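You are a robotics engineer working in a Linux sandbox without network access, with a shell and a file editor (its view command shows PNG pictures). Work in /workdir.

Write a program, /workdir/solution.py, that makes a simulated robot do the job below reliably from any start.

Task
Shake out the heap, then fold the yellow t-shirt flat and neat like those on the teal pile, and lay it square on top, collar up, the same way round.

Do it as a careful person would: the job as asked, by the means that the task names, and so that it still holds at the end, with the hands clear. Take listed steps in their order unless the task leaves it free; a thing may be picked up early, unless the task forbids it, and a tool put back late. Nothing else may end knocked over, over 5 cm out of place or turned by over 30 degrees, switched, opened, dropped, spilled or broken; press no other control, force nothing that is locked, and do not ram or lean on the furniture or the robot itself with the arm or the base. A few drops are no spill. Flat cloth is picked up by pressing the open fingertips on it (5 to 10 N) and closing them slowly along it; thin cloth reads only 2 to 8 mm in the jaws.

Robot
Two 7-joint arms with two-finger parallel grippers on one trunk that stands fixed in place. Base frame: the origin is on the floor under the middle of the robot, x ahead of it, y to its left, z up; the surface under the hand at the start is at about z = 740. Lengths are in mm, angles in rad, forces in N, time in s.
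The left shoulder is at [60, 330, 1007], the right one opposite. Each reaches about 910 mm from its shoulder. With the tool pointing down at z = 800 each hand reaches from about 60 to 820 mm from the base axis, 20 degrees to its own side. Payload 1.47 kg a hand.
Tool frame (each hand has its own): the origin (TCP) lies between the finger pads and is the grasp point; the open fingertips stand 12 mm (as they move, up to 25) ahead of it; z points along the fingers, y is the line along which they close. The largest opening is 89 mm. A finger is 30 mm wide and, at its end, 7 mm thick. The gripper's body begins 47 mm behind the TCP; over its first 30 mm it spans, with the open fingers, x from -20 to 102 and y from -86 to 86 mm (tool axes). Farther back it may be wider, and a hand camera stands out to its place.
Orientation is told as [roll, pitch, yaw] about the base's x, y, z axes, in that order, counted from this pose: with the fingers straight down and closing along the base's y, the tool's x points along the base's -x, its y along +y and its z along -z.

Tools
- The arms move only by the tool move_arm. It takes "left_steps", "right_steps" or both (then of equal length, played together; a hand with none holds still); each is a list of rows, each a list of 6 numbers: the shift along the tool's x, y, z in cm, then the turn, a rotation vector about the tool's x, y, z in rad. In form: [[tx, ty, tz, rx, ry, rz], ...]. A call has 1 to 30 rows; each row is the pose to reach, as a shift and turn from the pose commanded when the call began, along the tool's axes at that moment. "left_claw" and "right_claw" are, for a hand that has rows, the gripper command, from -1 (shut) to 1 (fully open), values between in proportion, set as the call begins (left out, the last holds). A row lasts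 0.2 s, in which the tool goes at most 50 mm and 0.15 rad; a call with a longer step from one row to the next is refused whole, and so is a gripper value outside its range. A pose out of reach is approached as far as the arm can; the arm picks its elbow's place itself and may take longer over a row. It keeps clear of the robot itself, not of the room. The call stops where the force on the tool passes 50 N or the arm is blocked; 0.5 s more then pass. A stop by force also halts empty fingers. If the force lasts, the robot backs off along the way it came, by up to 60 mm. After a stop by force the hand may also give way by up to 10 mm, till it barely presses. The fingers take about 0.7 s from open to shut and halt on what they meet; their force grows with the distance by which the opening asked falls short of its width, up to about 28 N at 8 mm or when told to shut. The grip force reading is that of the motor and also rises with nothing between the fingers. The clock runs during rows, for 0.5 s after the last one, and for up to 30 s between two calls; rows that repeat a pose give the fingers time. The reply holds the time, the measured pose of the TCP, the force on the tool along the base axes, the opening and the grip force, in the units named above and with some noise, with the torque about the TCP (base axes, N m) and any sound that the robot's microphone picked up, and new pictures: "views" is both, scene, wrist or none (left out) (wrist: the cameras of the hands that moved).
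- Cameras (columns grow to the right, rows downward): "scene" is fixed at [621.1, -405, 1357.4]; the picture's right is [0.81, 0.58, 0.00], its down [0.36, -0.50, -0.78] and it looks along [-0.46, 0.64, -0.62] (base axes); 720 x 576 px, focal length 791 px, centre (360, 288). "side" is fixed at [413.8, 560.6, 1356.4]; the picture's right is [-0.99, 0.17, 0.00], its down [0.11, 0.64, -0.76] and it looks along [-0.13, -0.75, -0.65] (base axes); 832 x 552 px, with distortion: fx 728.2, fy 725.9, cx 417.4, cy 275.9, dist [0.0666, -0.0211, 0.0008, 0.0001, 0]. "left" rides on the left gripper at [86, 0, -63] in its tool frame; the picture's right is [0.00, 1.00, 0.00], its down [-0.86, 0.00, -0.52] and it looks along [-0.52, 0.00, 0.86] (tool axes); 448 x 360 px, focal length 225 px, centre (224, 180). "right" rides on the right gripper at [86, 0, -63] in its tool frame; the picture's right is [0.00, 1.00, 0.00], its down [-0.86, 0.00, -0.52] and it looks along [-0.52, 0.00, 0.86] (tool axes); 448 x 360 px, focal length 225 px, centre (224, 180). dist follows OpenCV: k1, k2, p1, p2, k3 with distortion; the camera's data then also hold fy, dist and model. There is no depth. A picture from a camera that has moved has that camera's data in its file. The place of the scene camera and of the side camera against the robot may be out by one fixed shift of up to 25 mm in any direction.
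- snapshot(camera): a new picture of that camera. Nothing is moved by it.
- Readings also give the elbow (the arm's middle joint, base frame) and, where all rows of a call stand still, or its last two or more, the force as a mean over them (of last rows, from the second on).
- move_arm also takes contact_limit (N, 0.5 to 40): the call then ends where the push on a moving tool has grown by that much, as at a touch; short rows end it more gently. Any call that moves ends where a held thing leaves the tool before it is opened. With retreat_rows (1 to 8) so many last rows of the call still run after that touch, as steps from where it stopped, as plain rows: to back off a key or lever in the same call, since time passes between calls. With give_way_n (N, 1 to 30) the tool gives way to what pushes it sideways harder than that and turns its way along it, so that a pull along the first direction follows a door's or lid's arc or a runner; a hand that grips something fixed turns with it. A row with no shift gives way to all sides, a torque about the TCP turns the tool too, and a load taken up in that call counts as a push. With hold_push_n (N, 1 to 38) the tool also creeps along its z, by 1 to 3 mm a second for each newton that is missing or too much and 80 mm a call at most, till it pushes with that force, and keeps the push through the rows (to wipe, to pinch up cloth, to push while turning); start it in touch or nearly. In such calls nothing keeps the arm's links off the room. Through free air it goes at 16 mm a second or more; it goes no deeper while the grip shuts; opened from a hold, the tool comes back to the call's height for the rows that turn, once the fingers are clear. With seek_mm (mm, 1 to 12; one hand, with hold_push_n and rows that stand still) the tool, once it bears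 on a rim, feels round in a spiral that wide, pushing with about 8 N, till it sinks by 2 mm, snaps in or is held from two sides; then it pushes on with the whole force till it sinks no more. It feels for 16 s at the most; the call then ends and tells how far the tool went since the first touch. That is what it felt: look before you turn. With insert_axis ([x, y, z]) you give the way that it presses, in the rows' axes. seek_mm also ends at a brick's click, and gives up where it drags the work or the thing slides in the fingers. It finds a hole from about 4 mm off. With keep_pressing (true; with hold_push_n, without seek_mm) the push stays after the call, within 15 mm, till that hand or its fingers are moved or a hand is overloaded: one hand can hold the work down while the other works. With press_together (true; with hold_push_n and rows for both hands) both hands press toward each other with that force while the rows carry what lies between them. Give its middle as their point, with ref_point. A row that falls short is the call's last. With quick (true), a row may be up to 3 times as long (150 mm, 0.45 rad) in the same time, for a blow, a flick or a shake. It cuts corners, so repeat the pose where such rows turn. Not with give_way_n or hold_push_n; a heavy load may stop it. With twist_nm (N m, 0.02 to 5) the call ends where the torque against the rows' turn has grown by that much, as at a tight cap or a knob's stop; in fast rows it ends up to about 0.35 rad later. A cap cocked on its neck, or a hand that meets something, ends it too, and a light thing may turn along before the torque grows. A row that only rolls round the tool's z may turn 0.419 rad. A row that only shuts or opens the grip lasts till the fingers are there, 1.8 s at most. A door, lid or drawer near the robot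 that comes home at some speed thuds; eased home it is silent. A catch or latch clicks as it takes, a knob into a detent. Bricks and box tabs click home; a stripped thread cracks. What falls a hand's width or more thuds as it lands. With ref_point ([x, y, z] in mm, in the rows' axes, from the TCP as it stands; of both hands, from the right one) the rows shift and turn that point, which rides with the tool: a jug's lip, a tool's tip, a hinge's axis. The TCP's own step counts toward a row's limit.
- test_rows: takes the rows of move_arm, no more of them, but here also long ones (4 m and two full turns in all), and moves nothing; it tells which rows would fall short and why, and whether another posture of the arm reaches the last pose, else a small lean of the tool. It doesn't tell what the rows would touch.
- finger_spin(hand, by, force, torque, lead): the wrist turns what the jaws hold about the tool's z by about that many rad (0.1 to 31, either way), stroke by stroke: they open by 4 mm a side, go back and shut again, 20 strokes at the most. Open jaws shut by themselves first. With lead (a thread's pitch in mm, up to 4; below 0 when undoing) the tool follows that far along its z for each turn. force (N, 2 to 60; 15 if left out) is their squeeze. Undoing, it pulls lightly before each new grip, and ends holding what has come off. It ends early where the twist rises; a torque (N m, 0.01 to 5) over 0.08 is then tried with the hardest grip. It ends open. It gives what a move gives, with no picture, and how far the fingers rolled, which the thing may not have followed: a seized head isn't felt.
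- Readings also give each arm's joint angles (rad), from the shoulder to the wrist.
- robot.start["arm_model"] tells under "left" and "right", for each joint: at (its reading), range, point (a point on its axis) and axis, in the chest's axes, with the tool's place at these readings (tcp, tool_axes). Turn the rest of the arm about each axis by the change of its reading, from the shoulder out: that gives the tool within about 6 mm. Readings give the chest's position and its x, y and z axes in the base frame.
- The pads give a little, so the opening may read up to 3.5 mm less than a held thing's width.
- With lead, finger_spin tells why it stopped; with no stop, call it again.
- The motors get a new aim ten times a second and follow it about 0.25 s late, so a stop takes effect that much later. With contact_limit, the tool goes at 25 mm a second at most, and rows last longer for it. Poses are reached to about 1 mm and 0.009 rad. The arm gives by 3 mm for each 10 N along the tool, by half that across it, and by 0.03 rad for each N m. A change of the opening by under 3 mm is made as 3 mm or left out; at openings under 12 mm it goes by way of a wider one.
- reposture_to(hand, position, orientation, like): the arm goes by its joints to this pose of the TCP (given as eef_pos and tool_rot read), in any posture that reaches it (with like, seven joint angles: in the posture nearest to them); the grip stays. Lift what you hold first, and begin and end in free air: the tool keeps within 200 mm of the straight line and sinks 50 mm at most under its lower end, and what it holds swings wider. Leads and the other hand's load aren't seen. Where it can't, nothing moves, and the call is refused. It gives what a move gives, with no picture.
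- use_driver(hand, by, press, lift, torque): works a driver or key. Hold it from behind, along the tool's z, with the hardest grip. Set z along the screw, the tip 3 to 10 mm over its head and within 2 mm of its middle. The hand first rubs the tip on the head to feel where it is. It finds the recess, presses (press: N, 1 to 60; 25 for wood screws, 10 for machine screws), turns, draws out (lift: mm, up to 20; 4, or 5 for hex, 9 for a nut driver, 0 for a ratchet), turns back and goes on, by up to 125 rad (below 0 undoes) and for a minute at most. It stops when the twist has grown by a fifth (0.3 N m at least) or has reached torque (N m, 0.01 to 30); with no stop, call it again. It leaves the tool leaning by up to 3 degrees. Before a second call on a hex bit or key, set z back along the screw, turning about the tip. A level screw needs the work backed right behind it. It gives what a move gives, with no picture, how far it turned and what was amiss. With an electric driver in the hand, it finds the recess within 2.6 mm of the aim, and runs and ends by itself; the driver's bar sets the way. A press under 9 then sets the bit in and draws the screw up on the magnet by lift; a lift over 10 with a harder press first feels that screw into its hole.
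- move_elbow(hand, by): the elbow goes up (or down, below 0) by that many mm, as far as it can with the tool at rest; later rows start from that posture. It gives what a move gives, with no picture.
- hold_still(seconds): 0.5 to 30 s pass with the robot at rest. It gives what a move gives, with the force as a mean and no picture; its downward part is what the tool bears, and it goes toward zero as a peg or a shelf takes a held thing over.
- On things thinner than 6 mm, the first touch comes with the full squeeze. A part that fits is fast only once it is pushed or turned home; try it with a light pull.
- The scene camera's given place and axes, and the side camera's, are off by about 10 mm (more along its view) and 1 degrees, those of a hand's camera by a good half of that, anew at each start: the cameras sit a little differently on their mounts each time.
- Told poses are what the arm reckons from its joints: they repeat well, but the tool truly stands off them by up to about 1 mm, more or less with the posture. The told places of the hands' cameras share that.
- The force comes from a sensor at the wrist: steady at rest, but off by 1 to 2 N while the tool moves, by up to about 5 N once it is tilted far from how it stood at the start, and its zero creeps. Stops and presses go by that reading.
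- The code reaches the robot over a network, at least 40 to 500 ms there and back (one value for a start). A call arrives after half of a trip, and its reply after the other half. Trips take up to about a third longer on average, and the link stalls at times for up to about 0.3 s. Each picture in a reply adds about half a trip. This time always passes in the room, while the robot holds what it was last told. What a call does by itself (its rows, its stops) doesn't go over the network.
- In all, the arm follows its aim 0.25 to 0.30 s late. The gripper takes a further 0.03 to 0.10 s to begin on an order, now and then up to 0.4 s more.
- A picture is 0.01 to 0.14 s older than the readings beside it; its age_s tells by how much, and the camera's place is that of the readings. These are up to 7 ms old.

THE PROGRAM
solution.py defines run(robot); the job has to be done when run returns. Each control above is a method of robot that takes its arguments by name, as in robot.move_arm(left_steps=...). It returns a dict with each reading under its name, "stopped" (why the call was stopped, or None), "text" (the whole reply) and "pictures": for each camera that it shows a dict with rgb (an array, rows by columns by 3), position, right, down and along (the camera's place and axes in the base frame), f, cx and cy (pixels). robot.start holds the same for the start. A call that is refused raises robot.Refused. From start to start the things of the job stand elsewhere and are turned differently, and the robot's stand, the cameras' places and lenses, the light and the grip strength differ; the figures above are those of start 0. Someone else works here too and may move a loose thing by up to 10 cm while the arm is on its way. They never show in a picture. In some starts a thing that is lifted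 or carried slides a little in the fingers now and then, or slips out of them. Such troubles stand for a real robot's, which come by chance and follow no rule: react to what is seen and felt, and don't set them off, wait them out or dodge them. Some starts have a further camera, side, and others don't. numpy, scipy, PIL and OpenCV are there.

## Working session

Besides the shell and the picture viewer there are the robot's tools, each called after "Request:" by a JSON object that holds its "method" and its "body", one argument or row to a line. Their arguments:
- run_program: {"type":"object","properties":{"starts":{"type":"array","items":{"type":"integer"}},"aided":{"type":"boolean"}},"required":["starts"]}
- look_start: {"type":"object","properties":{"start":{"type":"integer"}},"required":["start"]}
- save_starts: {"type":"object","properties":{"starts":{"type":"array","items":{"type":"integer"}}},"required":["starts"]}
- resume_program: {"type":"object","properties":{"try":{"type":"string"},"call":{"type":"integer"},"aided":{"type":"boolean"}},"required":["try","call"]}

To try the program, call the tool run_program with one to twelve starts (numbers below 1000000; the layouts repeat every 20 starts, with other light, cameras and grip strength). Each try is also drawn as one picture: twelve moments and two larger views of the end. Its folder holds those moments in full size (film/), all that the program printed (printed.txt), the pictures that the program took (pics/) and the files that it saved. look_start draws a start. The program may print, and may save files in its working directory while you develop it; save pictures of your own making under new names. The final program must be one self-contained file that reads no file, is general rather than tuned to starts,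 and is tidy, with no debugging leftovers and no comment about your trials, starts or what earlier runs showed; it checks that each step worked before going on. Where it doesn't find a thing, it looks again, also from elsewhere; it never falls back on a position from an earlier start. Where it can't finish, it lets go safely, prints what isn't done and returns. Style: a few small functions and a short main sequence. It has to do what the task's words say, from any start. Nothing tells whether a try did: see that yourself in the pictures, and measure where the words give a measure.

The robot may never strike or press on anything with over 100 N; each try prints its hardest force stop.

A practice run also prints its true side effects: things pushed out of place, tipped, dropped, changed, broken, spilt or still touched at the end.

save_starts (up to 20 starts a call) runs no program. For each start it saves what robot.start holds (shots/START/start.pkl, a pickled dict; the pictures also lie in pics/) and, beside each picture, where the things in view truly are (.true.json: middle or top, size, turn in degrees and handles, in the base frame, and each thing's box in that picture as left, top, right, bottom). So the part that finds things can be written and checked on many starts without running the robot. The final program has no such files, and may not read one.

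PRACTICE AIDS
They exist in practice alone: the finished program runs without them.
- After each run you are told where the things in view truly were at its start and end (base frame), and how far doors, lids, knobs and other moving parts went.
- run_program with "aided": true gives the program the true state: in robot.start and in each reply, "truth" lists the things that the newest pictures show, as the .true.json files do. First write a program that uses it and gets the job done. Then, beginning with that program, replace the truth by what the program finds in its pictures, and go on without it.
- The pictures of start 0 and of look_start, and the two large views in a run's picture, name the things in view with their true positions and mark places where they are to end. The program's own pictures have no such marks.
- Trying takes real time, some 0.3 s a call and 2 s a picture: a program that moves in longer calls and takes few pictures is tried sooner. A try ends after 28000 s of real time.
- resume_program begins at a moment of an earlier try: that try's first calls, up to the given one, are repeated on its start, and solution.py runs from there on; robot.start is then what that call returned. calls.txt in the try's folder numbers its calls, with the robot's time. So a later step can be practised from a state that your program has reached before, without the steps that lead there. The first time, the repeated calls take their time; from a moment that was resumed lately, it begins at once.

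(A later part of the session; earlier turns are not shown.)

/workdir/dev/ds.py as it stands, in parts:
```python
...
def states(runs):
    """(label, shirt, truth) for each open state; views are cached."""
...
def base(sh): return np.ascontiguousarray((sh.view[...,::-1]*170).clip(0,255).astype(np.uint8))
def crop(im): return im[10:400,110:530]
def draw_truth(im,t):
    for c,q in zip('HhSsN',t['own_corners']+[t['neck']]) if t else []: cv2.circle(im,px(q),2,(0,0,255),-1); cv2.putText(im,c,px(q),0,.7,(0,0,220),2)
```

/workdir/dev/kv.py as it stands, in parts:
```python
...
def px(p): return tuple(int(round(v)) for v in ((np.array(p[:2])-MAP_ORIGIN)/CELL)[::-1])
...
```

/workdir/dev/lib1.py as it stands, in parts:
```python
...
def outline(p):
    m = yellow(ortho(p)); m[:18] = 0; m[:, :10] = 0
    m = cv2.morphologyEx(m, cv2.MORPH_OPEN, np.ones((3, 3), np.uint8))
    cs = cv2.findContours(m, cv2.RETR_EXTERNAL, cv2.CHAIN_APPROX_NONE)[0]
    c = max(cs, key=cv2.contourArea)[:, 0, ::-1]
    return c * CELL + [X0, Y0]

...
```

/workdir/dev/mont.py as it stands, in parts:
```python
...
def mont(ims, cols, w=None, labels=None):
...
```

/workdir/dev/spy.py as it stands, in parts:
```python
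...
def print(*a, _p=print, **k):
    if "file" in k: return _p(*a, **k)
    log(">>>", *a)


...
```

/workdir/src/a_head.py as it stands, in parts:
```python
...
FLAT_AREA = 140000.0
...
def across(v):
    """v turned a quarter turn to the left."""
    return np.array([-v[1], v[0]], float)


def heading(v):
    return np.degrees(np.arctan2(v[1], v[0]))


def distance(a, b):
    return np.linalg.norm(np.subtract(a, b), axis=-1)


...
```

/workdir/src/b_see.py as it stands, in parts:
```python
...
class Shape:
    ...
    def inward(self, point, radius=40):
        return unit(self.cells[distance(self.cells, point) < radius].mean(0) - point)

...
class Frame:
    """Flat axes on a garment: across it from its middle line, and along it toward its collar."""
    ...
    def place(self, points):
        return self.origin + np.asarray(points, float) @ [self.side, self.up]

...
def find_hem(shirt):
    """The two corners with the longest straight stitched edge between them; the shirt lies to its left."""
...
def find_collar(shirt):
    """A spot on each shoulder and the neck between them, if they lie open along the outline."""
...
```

```bash
cd /workdir; cat dev/mk.sh dev/cap.py dev/spy.py dev/e9.py dev/t_chk.py dev/watch.py; cat dev/mock.py; ls runs | tail -40; nproc; free -g
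```

```text
cd /workdir; cat src/a_head.py src/b_see.py src/c_move.py src/d_job.py dev/spy.py "$@" > solution.py; python3 -m py_compile solution.py && echo ok
CAP = 520


# ---- DEV
import time as _time, pickle as _pickle, os as _os, re as _re, sys as _sys


def log(*a):
    with open("log.txt", "a") as f: print(*a, file=f)


def print(*a, _p=print, **k):
    if "file" in k: return _p(*a, **k)
    log(">>>", *a)


def _tag(skip=("play", "go", "picture", "call", "top_view", "<listcomp>", "<dictcomp>", "<genexpr>", "close_on_cloth")):
    f, names = _sys._getframe(1), []
    while f and f.f_code.co_name not in ("run", "dev_run"):
        if f.f_code.co_name not in skip: names.append(f.f_code.co_name)
        f = f.f_back
    return names


class Stop(BaseException): pass
CAP = 1e9
SPY = None


class Spy:
    def __init__(self, robot):
        global SPY
        SPY = self
        self.r, self.Refused, self.n, self.t0 = robot, robot.Refused, 0, _time.time()
        self.start = dict(robot.start)
        self.no = int(_re.search(r"start(\d+)", _os.getcwd()).group(1))
        self.truth = robot.start.get("truth")
        self.last = robot.start

    def __getattr__(self, name):
        def call(**kw):
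            tag = "/".join(_tag()[:3][::-1])
            if self.last["time_s"] > CAP and tag.endswith("spread/pinch") or _os.path.exists("/workdir/STOP"): raise Stop
            try: r = getattr(self.r, name)(**kw)
            except self.Refused as e:
                log("   REFUSED", tag, e); raise
            self.n += 1
            if r.get("truth"): self.truth = r["truth"]
            if "left_eef_pos" in r:
                self.last = r
                odd = [l for l in r["text"].split("\n") if l and not l.startswith(("left_", "right_", "time_s", "chest")) and "joints allow" not in l and "stops so far" not in l and "changed by as much" not in l]
                log(f"#{self.n} {tag} t={r['time_s']} wall={_time.time()-self.t0:.0f}", *[f"{h[0]}:{np.round(r[h+'_eef_pos']).astype(int)} w{r[h+'_grip_width']} F{np.round(r[h+'_wrist_force']).astype(int)}" for h in HANDS], *["\n      !" + l for l in odd])
                with open("full.txt", "a") as f: print(f"#{self.n} {tag.split('/')[-1]}\n" + r["text"], file=f)
            return r
        return call


_init = Arms.__init__
def _dev_init(self, robot):
    spy = Spy(robot)
    path = f"/workdir/shots/mount_{spy.no}.pkl"
    if robot.start["time_s"] == 0:
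        _init(self, spy)
        _pickle.dump((self.mount, self.shoulder), open(path, "wb"))
    else:
        self.robot = spy
        self.reading = robot.start if "left_eef_pos" in robot.start else spy.hold_still(seconds=0.5)
        self.mount, self.shoulder = _pickle.load(open(path, "rb"))
Arms.__init__ = _dev_init

_top_view = top_view
def top_view(pics, height):
    names = [n for n in _tag() if not n.startswith("look")]
    name = {"locate_shirt": "open", "fold_side": "side", "fold_hem_up": "half", "locate_pile": "pile", "check_stack": "end"}.get(names[0] if names else "", "other")
    t = [t for t in SPY.truth or [] if "yellow" in t["name"]]
    log(f"#{SPY.n} keep {name}", *(["own", np.array(t[0]["own_corners"]).astype(int).tolist(), "neck", t[0]["neck"], "open", t[0]["lies_open"], "top", t[0]["top_z"]] if t else []))
    _pickle.dump(dict(pics=pics, truth=SPY.truth, plane=height), open(f"k{SPY.n:03d}_{name}.pkl", "wb"))
    return _top_view(pics, height)


def _logged(name, show):
    real = globals()[name]
    def call(*a, **k):
        r = real(*a, **k)
        log("   ", name, show(r))
        return r
    globals()[name] = call
_fr = lambda f: None if f is None else (np.round(f.origin).tolist(), round(np.degrees(f.angle), 1))
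_logged("fit_box", lambda r: (_fr(r[0]), np.round(r[1]).tolist(), round(float(r[2]), 1)))
_logged("flat_frame", _fr)
_logged("find_collar", lambda r: r and np.round(r).tolist())
_logged("find_hem", lambda r: r and np.round(r).tolist())
_logged("find_shirt", lambda r: (round(r.area / FLAT_AREA, 2), np.round(r.middle).tolist()))


def peek(arms, name, *cams):
    for c in cams:
        cv2.imwrite(f"p{arms.robot.n:03d}_{name}_{c}.jpg", arms.robot.snapshot(camera=c)["pictures"][c]["rgb"][..., ::-1])


_run = run
def run(robot):
    try: (globals().get("dev_run") or _run)(robot)
    except Stop: log("STOPPED")

CAP = 430
def obs(arms, pile, name):
    pics = [arms.picture(h) for h in HANDS]
    t = [t for t in SPY.truth or [] if "yellow" in t["name"]]
    if t: log("   OBS", name, "neck", pile.local(np.array(t[0]["neck"][:2])).round().tolist(), t[0]["neck"][2] - 782, "corners", pile.local(np.array(t[0]["corners"])[:, :2]).round().astype(int).tolist(),
              "own", pile.local(np.array(t[0]["own_corners"])[:, :2]).round().astype(int).tolist(), "hands", [pile.local(p[:2]).round().tolist() for p in arms.at().values()])
    _pickle.dump(dict(pics=pics, truth=SPY.truth, plane=PILE_TOP + 12, pile=(*pile.origin, pile.angle)), open(f"k{SPY.n:03d}_pile{name}.pkl", "wb"))


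def stack(arms, pack, size, pile):
    width, length = size
    hang = length - 12

    def abreast(middle, height, line):
        return {h: pose(middle + SIDE[h] * line * (width / 2 - 18), height, heading(line) + SIDE[h] * 180, 45 * line * (h == "right")) for h in HANDS}

    def over_pile(along, height):
        return abreast(pile.place((0, along)), PILE_TOP + height, pile.side)
    edge = pack.place((0, 12 - length / 2))
    pinch(arms, abreast(edge, 12, -pack.side), opening=44)
    arms.go(*[abreast(edge + along * pack.up, height, -pack.side) for along, height in ((30, 60), (110, hang - 28), (110, hang + 70))], step=30)
    far = next(along for along in range(60, -400, -2) if arms.reach("right", over_pile(along, 0)["right"][:2]) < 888)
    log("   far", far, "size", size)
    for trial in range(4):
        top = over_pile(far, hang + 25)
        if trial == 2: top = shifted(top, -20 * pile.side)
        top["left"] = arms.in_reach("left", top["left"], 435)
        arms.go(shifted(top, -40 * pile.up), top, step=30)
        arms.check_hold(HANDS)
        if trial in (1, 3):
            arms.reading = arms.robot.hold_still(seconds=2)
        if trial == 1: obs(arms, pile, "hang")
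        swing = ((-90, 0), (-180, 0), (-90, 0), (0, 0), (-20, -65), (-60, -125))
        arms.play([shifted(arms.at(), along * pile.up, up) for along, up in swing], quick=True)
        obs(arms, pile, "swung")
        arms.go(over_pile(70 - FOLDED[1] / 2, 40), over_pile(33 - FOLDED[1] / 2, 13), step=20)
        obs(arms, pile, "laid")
        arms.check_hold(HANDS)
        if trial < 3: arms.go(over_pile(-50, 80), step=30)
    release(arms, HANDS, -pile.up, opening=44)


_check = check_stack
def check_stack(arms, pile):
    try: _check(arms, pile)
    except Trouble as t: print("check:", t)
from ds import *
import re
ims=[];labs=[]
for n,f in files(sys.argv[1],'end*'):
    k=pickle.load(open(f,'rb'))
    if 'plane' not in k: continue
    pf=[g for g in sorted(glob.glob(os.path.dirname(f)+'/k*_pile.pkl')) if os.path.basename(g)<os.path.basename(f)][-1]; kp=pickle.load(open(pf,'rb'))
    pile=fit_box(find_pile(top_view(kp['pics'],kp['plane'])),Frame(0,0,0))[0]
    sh=find_shirt(top_view(k['pics'],PILE_TOP+16)); P=pile.local(sh.outline); box,size,out=fit_box(sh,pile)
    red=sh.view[...,0]; L=pile.local(sh.cells); ok=(np.abs(L[:,0])<70)&(L[:,1]>-95)&(L[:,1]<45)
    good=sh.mask&(red/sh.view[...,1]>0.9*np.median((red/sh.view[...,1])[sh.mask])); good=cv2.erode(good.astype(np.uint8),np.ones((7,7)))>0
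    bl=lambda s:cv2.GaussianBlur(red*good,(0,0),s)/(cv2.GaussianBlur(good*1.,(0,0),s)+1e-9)
    r=(bl(2)/bl(20))[sh.mask][ok&good[sh.mask]]
    s='%s %s lo %s hi %s box %s ang %.0f out %.0f print %s shade %.2f %.2f'%(n,os.path.basename(f)[1:4],P.min(0).round(),P.max(0).round(),size.round(),np.degrees(box.angle-pile.angle),out,pile.local(np.array(find_print(sh) or (0,0))).round(),*np.percentile(r,(1,4)))
    y=[t for t in k['truth'] or [] if 'yellow' in t['name']]
    if y: s+=' | true %s neck %s top %.0f'%(pile.local(np.array(y[0]['corners'])[:,:2]).round().astype(int).tolist(),pile.local(np.array(y[0]['neck'][:2])).round(),y[0]['top_z']-782)
    print(s)
    g=np.indices((300,300)).transpose(1,2,0)[...,::-1]*[-1,-1]+150
    uv=((pile.place(g)-MAP_ORIGIN)/CELL).astype(np.float32)
    im=cv2.remap(base(sh),uv[...,1],uv[...,0],cv2.INTER_CUBIC); cv2.rectangle(im,(150-94,150-114),(150+94,150+114),(255,0,255),1); ims.append(im); labs.append(n+' '+os.path.basename(f)[1:4])
cv2.imwrite('/workdir/view/a.jpg',mont(ims,5,380,labs))
import sys,glob,time,collections,os
run,limit=sys.argv[1],int(sys.argv[2])
for _ in range(400):
    time.sleep(30)
    c=collections.Counter(l for f in glob.glob(f'/workdir/runs/{run}_*/log.txt') for l in open(f) if 'Starting over' in l)
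    if c and max(c.values())>=limit: open('/workdir/STOP','w').close(); break
    if os.path.exists('/tmp/nowatch'): break
import pickle,sys,glob,numpy as np,os,time
os.makedirs('/tmp/mock_start7',exist_ok=True); os.chdir('/tmp/mock_start7')
src=''.join(open('/workdir/src/'+f).read() for f in ('a_head.py','b_see.py','c_move.py','d_job.py'))
exec(src)
class Mock:
    class Refused(Exception): pass
    def __init__(s):
        s.start=pickle.load(open('/workdir/shots/7/start.pkl','rb')); s.r={k:v for k,v in s.start.items() if k!='pictures'}; s.r['stopped']=None
    def move_arm(s,**kw):
        k=3 if kw.get('quick') else 1
        for h in HANDS:
            rows=kw.get(h+'_steps')
            if rows is None: continue
            assert 1<=len(rows)<=30
            rows=np.array(rows); P=np.vstack([np.zeros(3),rows[:,:3]*10]); R=Rot.from_rotvec(np.vstack([np.zeros(3),rows[:,3:]]))
            d=np.linalg.norm(np.diff(P,axis=0),axis=1).max(); a=(R[:-1].inv()*R[1:]).magnitude().max()
            assert d<=50*k and a<=.15*k,(d,a)
            R00=Rot.from_euler('xyz',s.r[h+'_tool_rot'])*TOOL_DOWN
            for q,rr in zip(P[1:],R[1:]):
                ax=(R00*rr).apply([0,0,1]); wr=np.array(s.r[h+'_eef_pos'])+R00.apply(q)-247*ax-[60,SIDE[h]*330,1007]
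                sp=np.hypot(wr@ax,np.linalg.norm(np.cross(wr,ax))-76)
                if not 165<sp<635: print('   REACH',h,round(sp))
            R0=Rot.from_euler('xyz',s.r[h+'_tool_rot'])*TOOL_DOWN
            s.r[h+'_eef_pos']=np.array(s.r[h+'_eef_pos'])+R0.apply(P[-1]); s.r[h+'_tool_rot']=(R0*R[-1]*TOOL_DOWN.inv()).as_euler('xyz')
            if h+'_claw' in kw:
                assert -1<=kw[h+'_claw']<=1
                s.r[h+'_grip_width']=max(3,(kw[h+'_claw']+1)*44.5)
            n=len(rows)
        s.r['time_s']+=n*.2+.5
        f=sys._getframe(1); names=[]
        while f.f_code.co_name!='run': names.append(f.f_code.co_name); f=f.f_back
        print(round(s.r['time_s']),'/'.join(names[::-1][1:-1]),*[np.round(p).astype(int) for p in Arms.at(type('A',(),{'reading':s.r})).values()])
        return dict(s.r)
    def reposture_to(s,**kw): return dict(s.r)
    def hold_still(s,**kw): return dict(s.r)
    def snapshot(s,camera): return s.start
seq=sys.argv[1:]
real=top_view
def top_view(pics,h):
    f=seq.pop(0)
    if f=='heap': return real([Mock().start['pictures'][c] for c in HANDS],h)
    return real(pickle.load(open('/workdir/runs/'+f+'.pkl','rb'))['pics'],h)
t=time.time()
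try: run(Mock())
except IndexError as e: print('end of pictures',e)
print(time.time()-t)
010_start7
011_start7
012_start7
013_start7
014_start0
014_start1
014_start13
014_start14
014_start17
014_start18
014_start2
014_start3
014_start4
014_start6
014_start8
014_start9
015_start24
015_start25
015_start27
015_start28
015_start29
015_start30
015_start31
015_start32
015_start35
015_start36
015_start38
015_start39
016_start40
016_start41
016_start42
016_start43
016_start44
016_start46
016_start48
016_start49
016_start51
016_start53
016_start57
016_start58
2
               total        used        free      shared  buff/cache   available
Mem:               3           0           3           0           0           3
Swap:              0           0           0
```

```bash
cd /workdir; python3 dev/sum.py 016 2>&1 | head -80; cat dev/sum.py; cat dev/kv.py; cat dev/ds.py
```

```text
40 P.34 G.52 H.58 S 1.0 f [195 the sides are not folded evenly] G.46 G.82 H.95 G.67 H.94 G.63 H.91 t=452
41 P.31 G.51 G.85 H 1.0 S 1.0 H 1.0 S 1.0 f h T ? [400 check: the shirt does not lie square on the pile] [400 The shirt lies folded on the pile.] t=400
42 P.31 G.5 G.82 H 1.0 S 1.0 H 1.0 S 1.0 f h T ! ? [406 The shirt lies folded on the pile.] t=406
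43 P.38 G.52 H.89 G.65 H.98 G.62 H.88 G.62 P.42 G.59 H.95 S.97 H 1.0 S t=433
44 P.35 G.55 G.8 S.97 S 1.0 S.99 f h T ? [397 check: the shirt does not lie square on the pile] [397 The shirt lies folded on the pile.] t=397
46 P.4 G.45 G.92 H.88 G.69 H.83 G.61 H.84 P.41 G.61 S.97 H 1.0 S.98 f h T ? [607 check: the shirt does not lie square on the pile] [607 The shirt lies folded on the pile.] t=607
48 P.31 G.47 G.96 S.91 H 1.0 S 1.0 f h T ? [398 The shirt lies folded on the pile.] t=398
49 P.31 G.51 G.87 H 1.0 S 1.0 f h T ? [327 The shirt lies folded on the pile.] t=327
51 P.32 G.51 G.84 H 1.0 G.67 H 1.0 S 1.0 f h T ? [394 check: the shirt does not lie square on the pile] [394 The shirt lies folded on the pile.] t=394
53 P.32 G.45 G.76 S ! H 1.0 S 1.0 f h T ? [381 check: the shirt does not lie square on the pile] [381 The shirt lies folded on the pile.] t=381
57 P.4 G.43 G.81 S.97 f [186 the sides are not folded evenly] G.63 H.85 G.65 H.89 G.71 H.85 G.64 H t=432
58 P.4 G.45 G.91 H.82 G.68 H.77 G.6 H.83 P.42 G.59 G.67 t=434
import sys,glob,re
for d in sorted(glob.glob(f'/workdir/runs/{sys.argv[1]}'+('' if '_' in sys.argv[1] else '_*')),key=lambda d:int(d.split('start')[-1].split('_')[0])):
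    out=[];last=None;t=0
    for l in open(d+'/log.txt'):
        m=re.match(r'#(\d+) (\S+) t=([\d.]+)',l)
        if m:
            t=float(m.group(3)); tag=m.group(2)
            k=next((v for n,v in (('pull_out','P'),('spread_by_sh','S'),('spread_by_hem','H'),('loosen','G'),('fold_side','f'),('fold_hem','h'),('check_stack','?'),('stack','T'),('let_go',None),('locate',None)) if n in tag),None)
            if k and k!=last: out.append(k)
            last=k
        elif 'find_shirt' in l and out and out[-1] in 'PSHG': out.append(re.search(r'\(([\d.]+)',l).group(1)[1:] if not '(1.' in l else '1.0')
        elif l.startswith('>>>'): out.append(f'[{t:.0f} {l[4:].strip().replace("Starting over: ","")[:70]}]')
        elif l.strip().startswith('!') or 'REFUSED' in l: out.append('!')
    print(d.split('start')[-1],' '.join(out).replace(' .','.'),f't={t:.0f}')
import sys,glob,pickle,os; sys.path.insert(0,'/workdir/dev')
exec(''.join(open('/workdir/src/'+f).read() for f in ('a_head.py','b_see.py')))
from mont import mont
def px(p): return tuple(int(round(v)) for v in ((np.array(p[:2])-MAP_ORIGIN)/CELL)[::-1])
def kview(f,marks=True):
    k=pickle.load(open(f,'rb')); n=os.path.basename(f)
    onpile='end' in n or 'pile' in n
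    view=top_view(k['pics'],k['plane'])
    im=np.ascontiguousarray((view[...,::-1]*170).clip(0,255).astype(np.uint8))
    for x in range(200,900,100):
        for y in range(-400,800,100): cv2.circle(im,px((x,y)),1,(255,0,0),-1)
    if 'open' in n:
        try:
            sh=find_shirt(view); hem=find_hem(sh); fr=find_collar(sh)
            for p,s in zip(sh.outline,sh.stitching()):
                if s: cv2.circle(im,px(p),1,(255,0,0),-1)
            for p in hem or []: cv2.circle(im,px(p),9,(255,0,255),2)
            for p in fr or []: cv2.circle(im,px(p),9,(0,160,0),2)
        except Trouble: pass
    for t in k['truth'] or []:
        if 'yellow' in t['name'] and marks:
            for c,q in zip('HhSsN',t['own_corners']+[t['neck']]): cv2.circle(im,px(q),2,(0,0,255),-1); cv2.putText(im,c,px(q),0,.7 if 'open' in n else .45,(0,0,220),2 if 'open' in n else 1)
        if 'teal' in t['name'] and onpile and t['centre'][2]>760:
            F=Frame(*t['centre'][:2],np.radians(t['yaw']+90)); cv2.polylines(im,[np.array([px(p) for p in F.place(np.array([[1,1],[1,-1],[-1,-1],[-1,1]])*[94.5,114.5])])],True,(255,0,255),1)
    return im[50:300,530:780] if onpile else im[20:270,190:440] if 'half' in n else im[10:390,125:505] if 'side' in n else im[10:400,90:550]
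def files(run,pat,last=None):
    ds=sorted([d for r in run.split(',') for d in glob.glob(f'/workdir/runs/{r}' + ('' if '_' in r else '_*'))],key=lambda d:int(d.split('start')[-1].split('_')[0]))
    for d in ds:
        fs=sorted({f for pt in pat.split(',') for f in glob.glob(f'{d}/k*_{pt}.pkl')})
        for f in (fs[-last:] if last and last>0 else fs[:-last] if last else fs): yield d.split('start')[-1],f
if __name__=='__main__':
    run,pat,cols,w=sys.argv[1],sys.argv[2],int(sys.argv[3]),int(sys.argv[4])
    fs=list(files(run,pat,int(sys.argv[5]) if len(sys.argv)>5 else None))
    cv2.imwrite(os.environ.get('OUT','/workdir/view/a.jpg'),mont([kview(f) for n,f in fs],cols,w,[n+' '+os.path.basename(f)[1:-4] for n,f in fs]))
import sys; sys.path.insert(0,'/workdir/dev')
from kv import *
def states(runs):
    """(label, shirt, truth) for each open state; views are cached."""
    os.makedirs('/tmp/views',exist_ok=True)
    for n,f in files(runs,'open'):
        c='/tmp/views/'+f.split('runs/')[1].replace('/','_')
        if not os.path.exists(c):
            k=pickle.load(open(f,'rb')); pickle.dump((top_view(k['pics'],k['plane']).astype(np.float16),k['truth']),open(c,'wb'))
        v,t=pickle.load(open(c,'rb'))
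        try: sh=find_shirt(v.astype(np.float32))
        except Trouble: continue
        yield f.split('runs/')[1][1:3]+':'+n+' '+os.path.basename(f)[1:4],sh,next((x for x in t or [] if 'yellow' in x['name']),None)
def base(sh): return np.ascontiguousarray((sh.view[...,::-1]*170).clip(0,255).astype(np.uint8))
def crop(im): return im[10:400,110:530]
def draw_truth(im,t):
    for c,q in zip('HhSsN',t['own_corners']+[t['neck']]) if t else []: cv2.circle(im,px(q),2,(0,0,255),-1); cv2.putText(im,c,px(q),0,.7,(0,0,220),2)
```

```bash
cd /workdir/dev; cat > t_gs.py <<'EOF'
from ds import *
import re
def guess(shirt,a,b):
    frame=Frame(*np.mean([a,b],0),np.radians(heading(across(b-a))))
    ends=[shirt.outline[np.argmin(distance(shirt.outline,p))] for p in frame.place([[135,395],[-135,395]])]
    return [p+12*shirt.inward(p) for p in ends]
ims=[];labs=[]
for lab,sh,t in states(sys.argv[1]):
    hem=find_hem(sh); col=find_collar(sh)
    if hem and not col and sh.area>0.74*FLAT_AREA:
        im=base(sh); draw_truth(im,t)
        for p in hem: cv2.circle(im,px(p),9,(255,0,255),2)
        for p,c in zip(guess(sh,*hem),((0,160,0),(200,80,0))): cv2.circle(im,px(p),8,c,2)
        ims.append(crop(im)); labs.append(lab+' %.2f'%(sh.area/FLAT_AREA))
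print(len(ims))
for i in range(0,len(ims),20): cv2.imwrite('/workdir/view/%s.jpg'%'abcdef'[i//20],mont(ims[i:i+20],5,380,labs[i:i+20]))
EOF
python3 t_gs.py 016,015
```

```text
46
```

View /workdir/view/b.jpg

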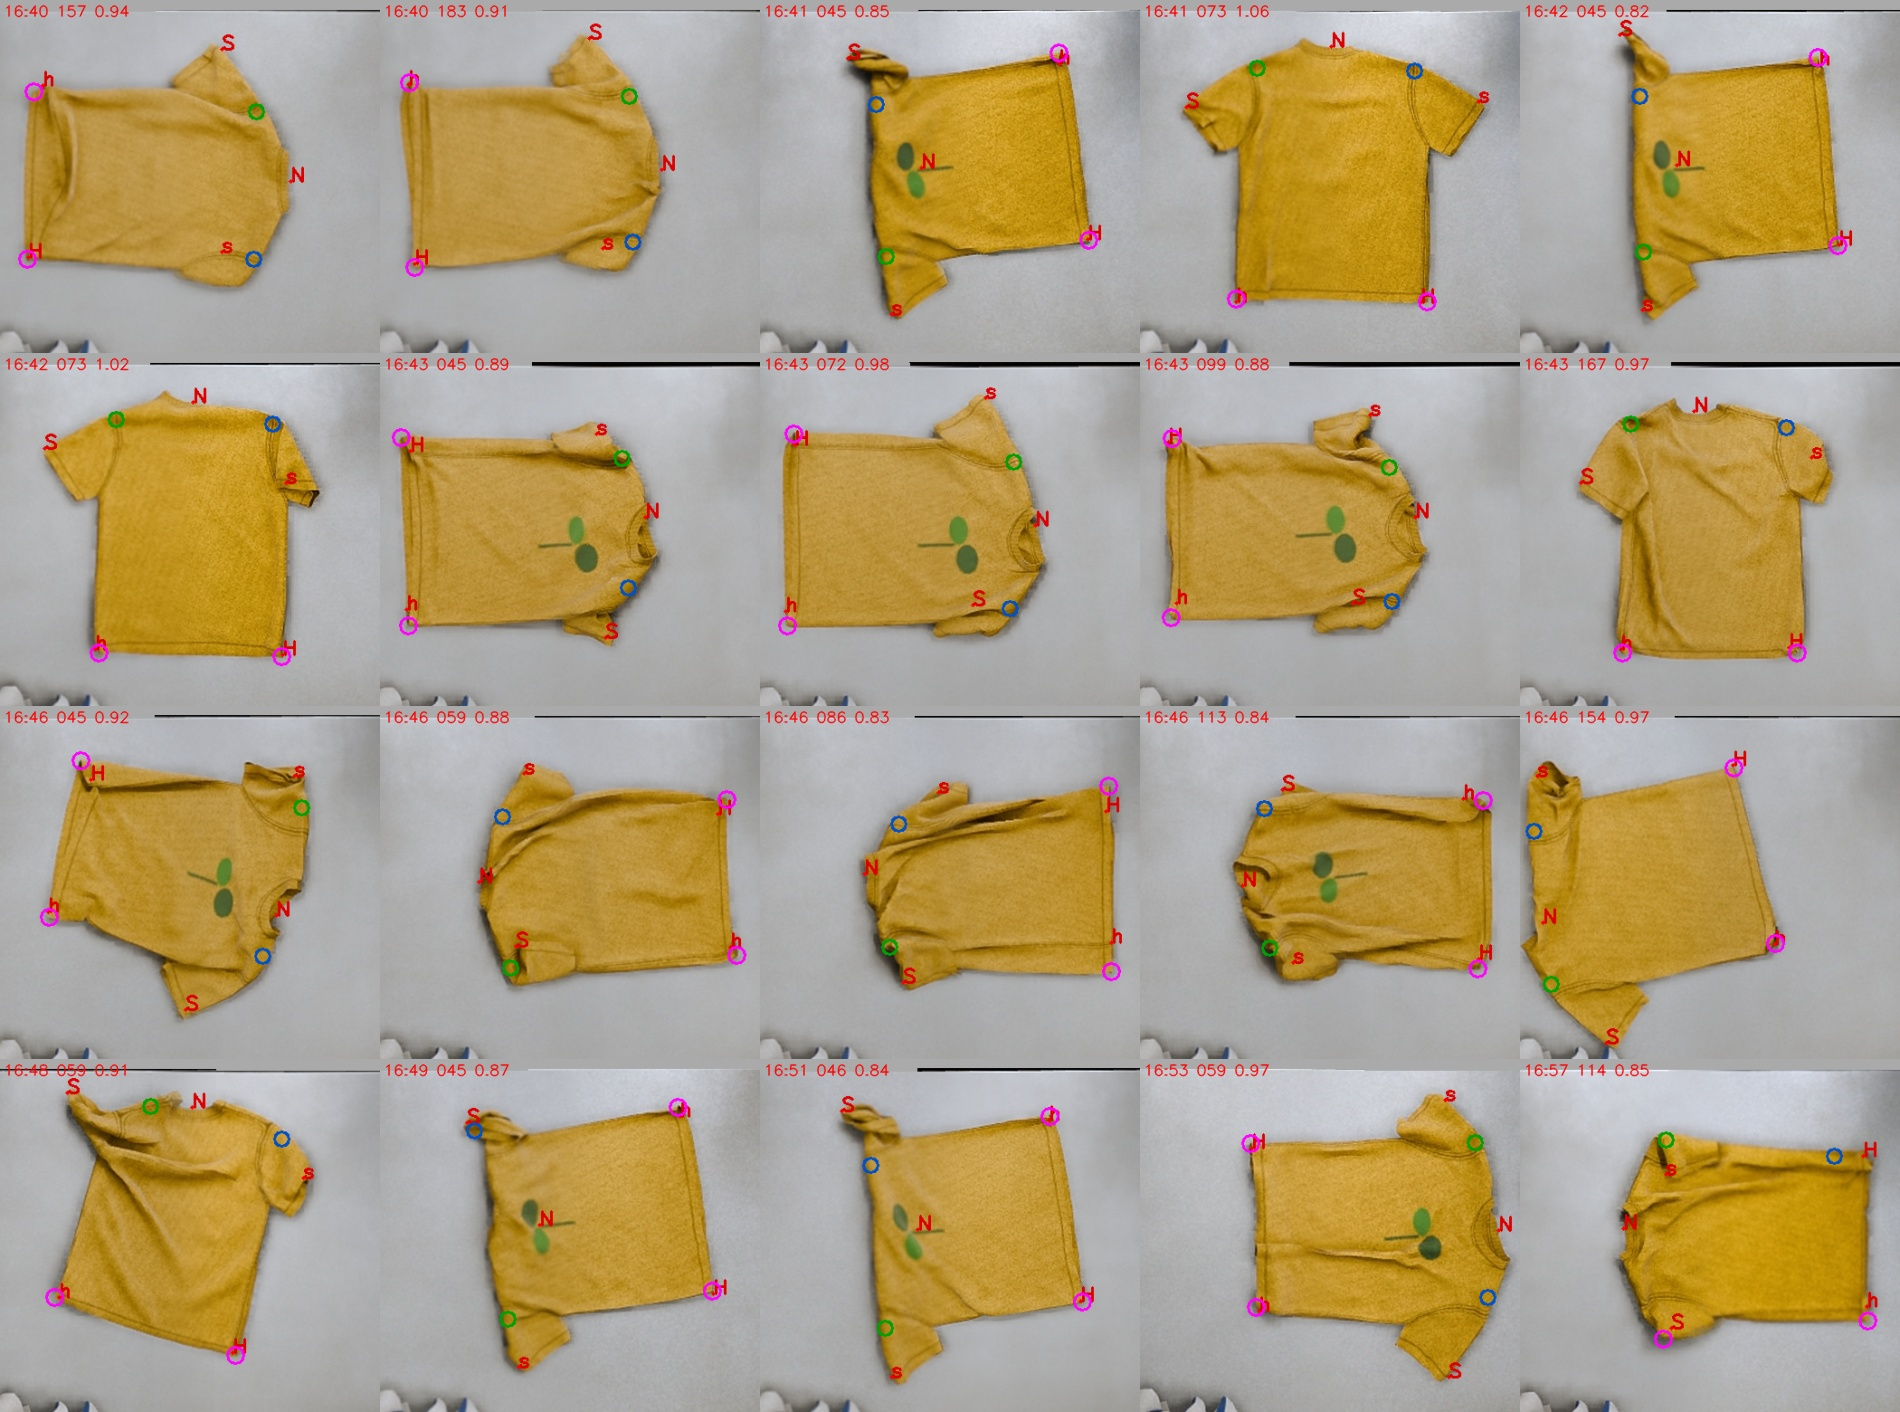

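View /workdir/view/a.jpg

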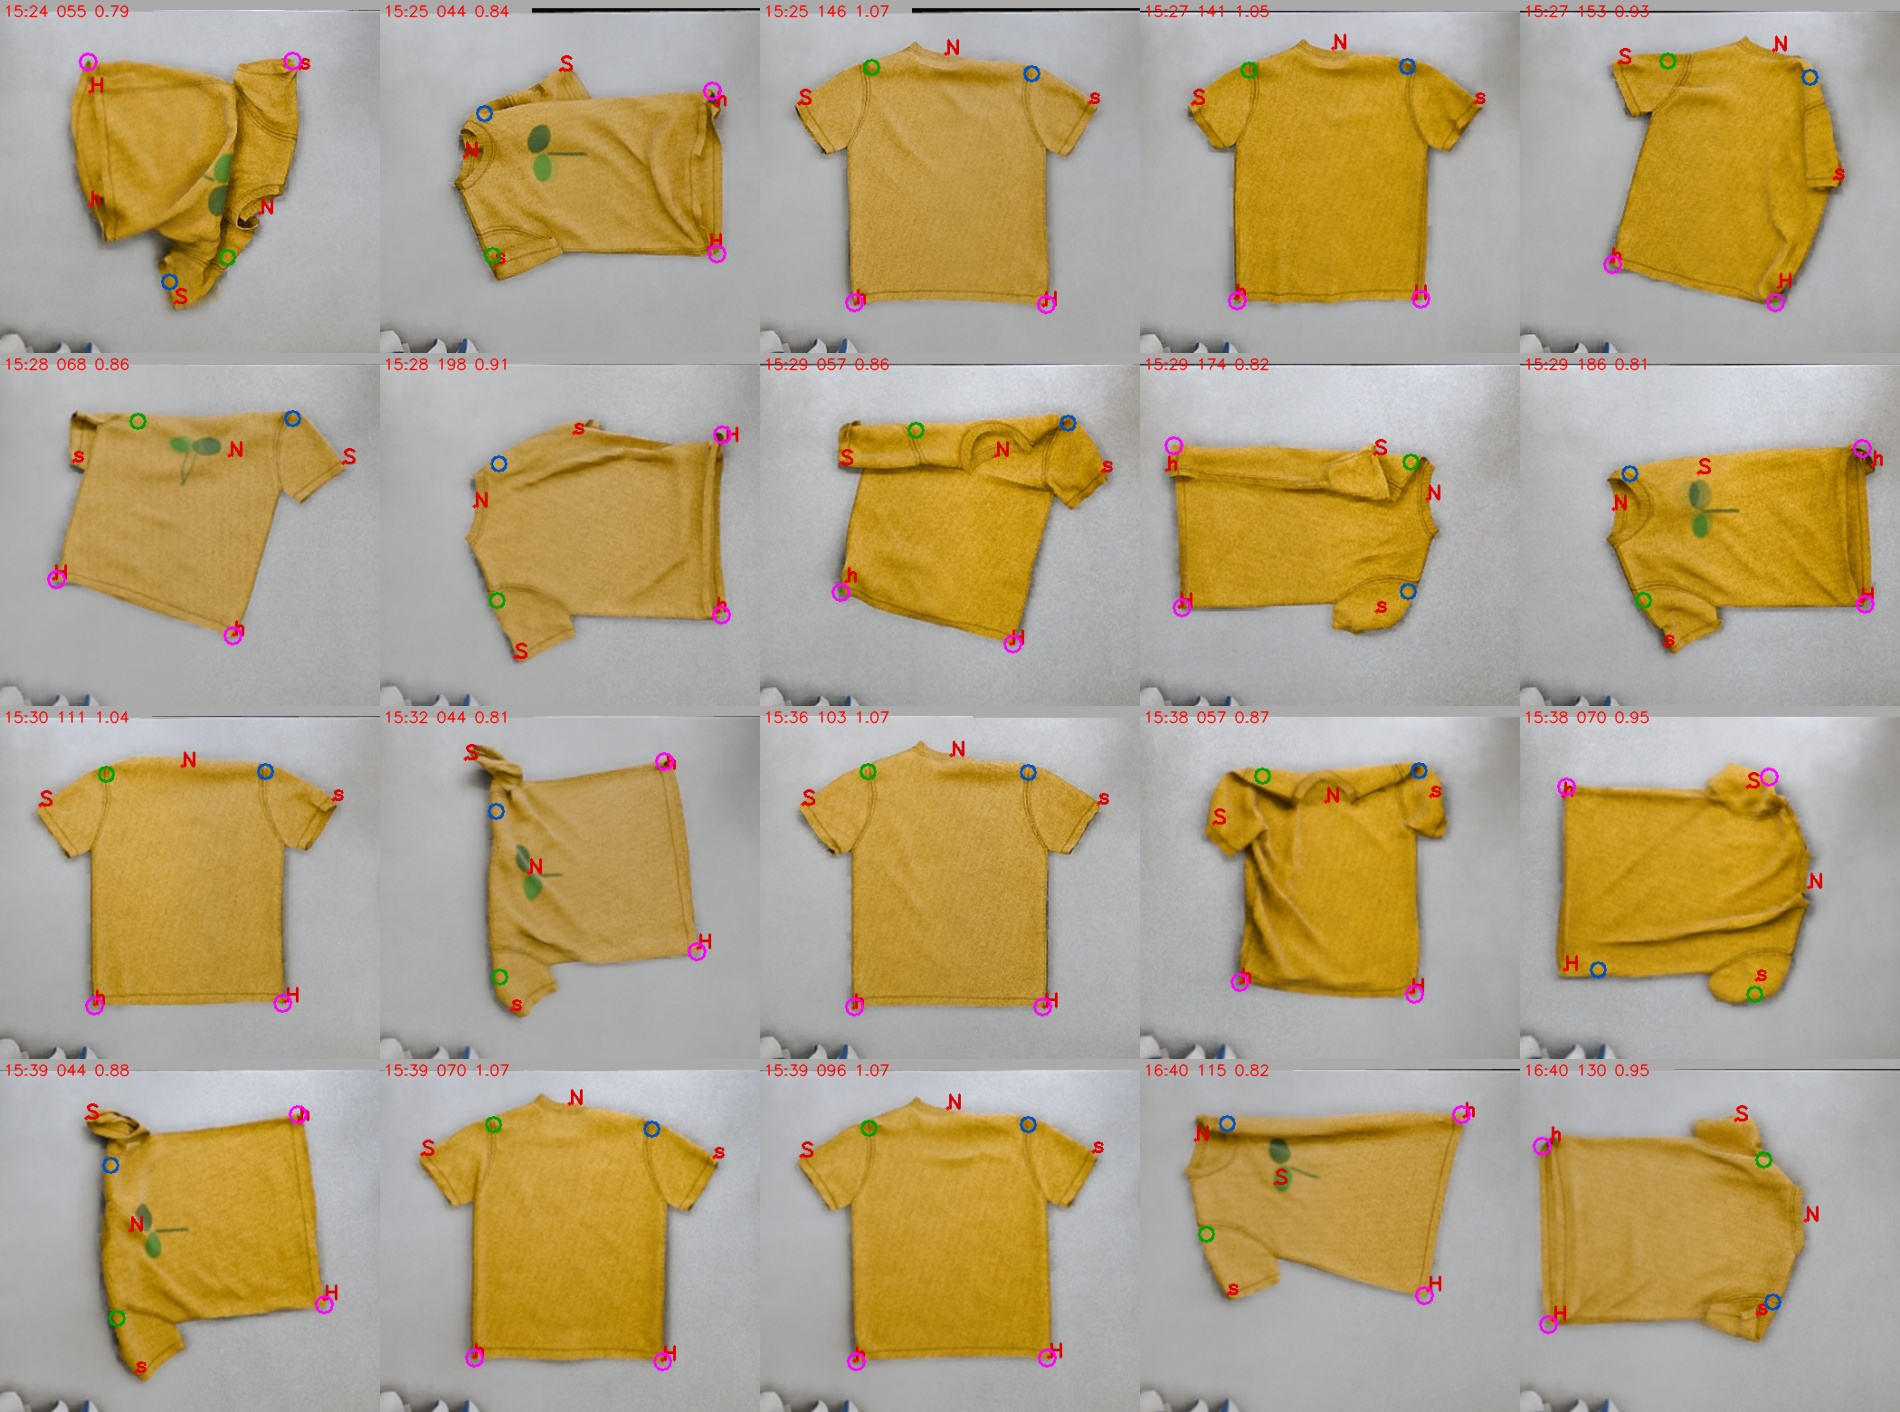

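```bash
cd /workdir/dev; python3 t_chk.py 014,015,016
```

```text
17 118 lo [-107. -125.] hi [116. 111.] box [204. 218.] ang 1 out 14 print [-27. -29.] shade 0.94 0.97 | true [[-100, -114], [-111, 89], [114, 73], [83, -123]] neck [-33.  97.] top 31
28 140 lo [ -99. -139.] hi [102. 111.] box [188. 237.] ang -2 out 7 print [ -7. -22.] shade 0.89 0.93 | true [[83, -125], [-86, -127], [-101, 91], [96, 92]] neck [ -8. 103.] top 37
29 130 lo [-102. -128.] hi [102. 119.] box [183. 232.] ang -6 out 14 print [ -7. -26.] shade 0.70 0.78 | true [[71, -126], [-79, -123], [-108, 95], [73, 102]] neck [-18. 108.] top 37
30 185 lo [ -92. -126.] hi [ 99. 119.] box [178. 227.] ang -4 out 11 print [ -4. -32.] shade 0.91 0.93 | true [[-68, -125], [-95, 87], [98, 96], [87, -112]] neck [-10. 106.] top 37
31 102 lo [-100. -127.] hi [ 89. 133.] box [170. 244.] ang -6 out 9 print [-10. -14.] shade 0.91 0.95 | true [[-73, -124], [-91, 123], [64, 123], [84, -114]] neck [-36. 120.] top 38
32 209 lo [ -94. -129.] hi [102. 117.] box [182. 230.] ang 4 out 4 print [  2. -19.] shade 0.86 0.92 | true [[84, -119], [-90, -126], [-77, 103], [97, 99]] neck [ 15. 108.] top 34
38 131 lo [ -85. -144.] hi [104.  96.] box [178. 222.] ang 3 out 5 print [  1. -39.] shade 0.68 0.79 | true [[-75, -138], [-66, 76], [108, 64], [86, -145]] neck [21. 80.] top 37
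41 182 lo [ -95. -109.] hi [114. 119.] box [195. 218.] ang -0 out 9 print [  3. -28.] shade 0.92 0.94 | true [[-85, -99], [-93, 88], [113, 91], [85, -105]] neck [  8. 115.] top 41
42 181 lo [-109. -107.] hi [113. 124.] box [203. 217.] ang -4 out 11 print [-12. -30.] shade 0.92 0.95 | true [[-82, -106], [-109, 95], [114, 94], [87, -99]] neck [-12. 113.] top 34
44 167 lo [-120. -110.] hi [101. 116.] box [204. 214.] ang 3 out 13 print [-14. -24.] shade 0.91 0.96 | true [[84, -108], [-85, -92], [-132, 90], [89, 96]] neck [ -7. 111.] top 31
46 259 lo [-114. -103.] hi [102. 121.] box [206. 213.] ang 3 out 8 print [ -3. -11.] shade 0.92 0.93 | true [[84, -101], [-72, -96], [-120, 94], [94, 104]] neck [ -2. 114.] top 30
48 165 lo [-112. -112.] hi [108. 122.] box [205. 223.] ang 1 out 10 print [  1. -24.] shade 0.81 0.89 | true [[91, -102], [-78, -102], [-118, 94], [100, 95]] neck [  1. 115.] top 35
49 152 lo [-111. -121.] hi [109. 105.] box [201. 210.] ang 0 out 11 print [ 11. -31.] shade 0.81 0.89 | true [[92, -106], [-79, -105], [-108, 79], [110, 69]] neck [12. 92.] top 38
51 181 lo [-111. -101.] hi [133. 127.] box [226. 208.] ang -5 out 18 print [-13. -11.] shade 0.93 0.94 | true [[79, -73], [-93, -100], [-121, 104], [139, 113]] neck [-36. 119.] top 35
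53 167 lo [-119. -106.] hi [105. 119.] box [201. 211.] ang 4 out 19 print [ -2. -33.] shade 0.93 0.95 | true [[85, -99], [-75, -94], [-117, 96], [101, 95]] neck [  2. 110.] top 30/workdir/dev/t_chk.py:13: RuntimeWarning: invalid value encountered in divide
  r=(bl(2)/bl(20))[sh.mask][ok&good[sh.mask]]
```

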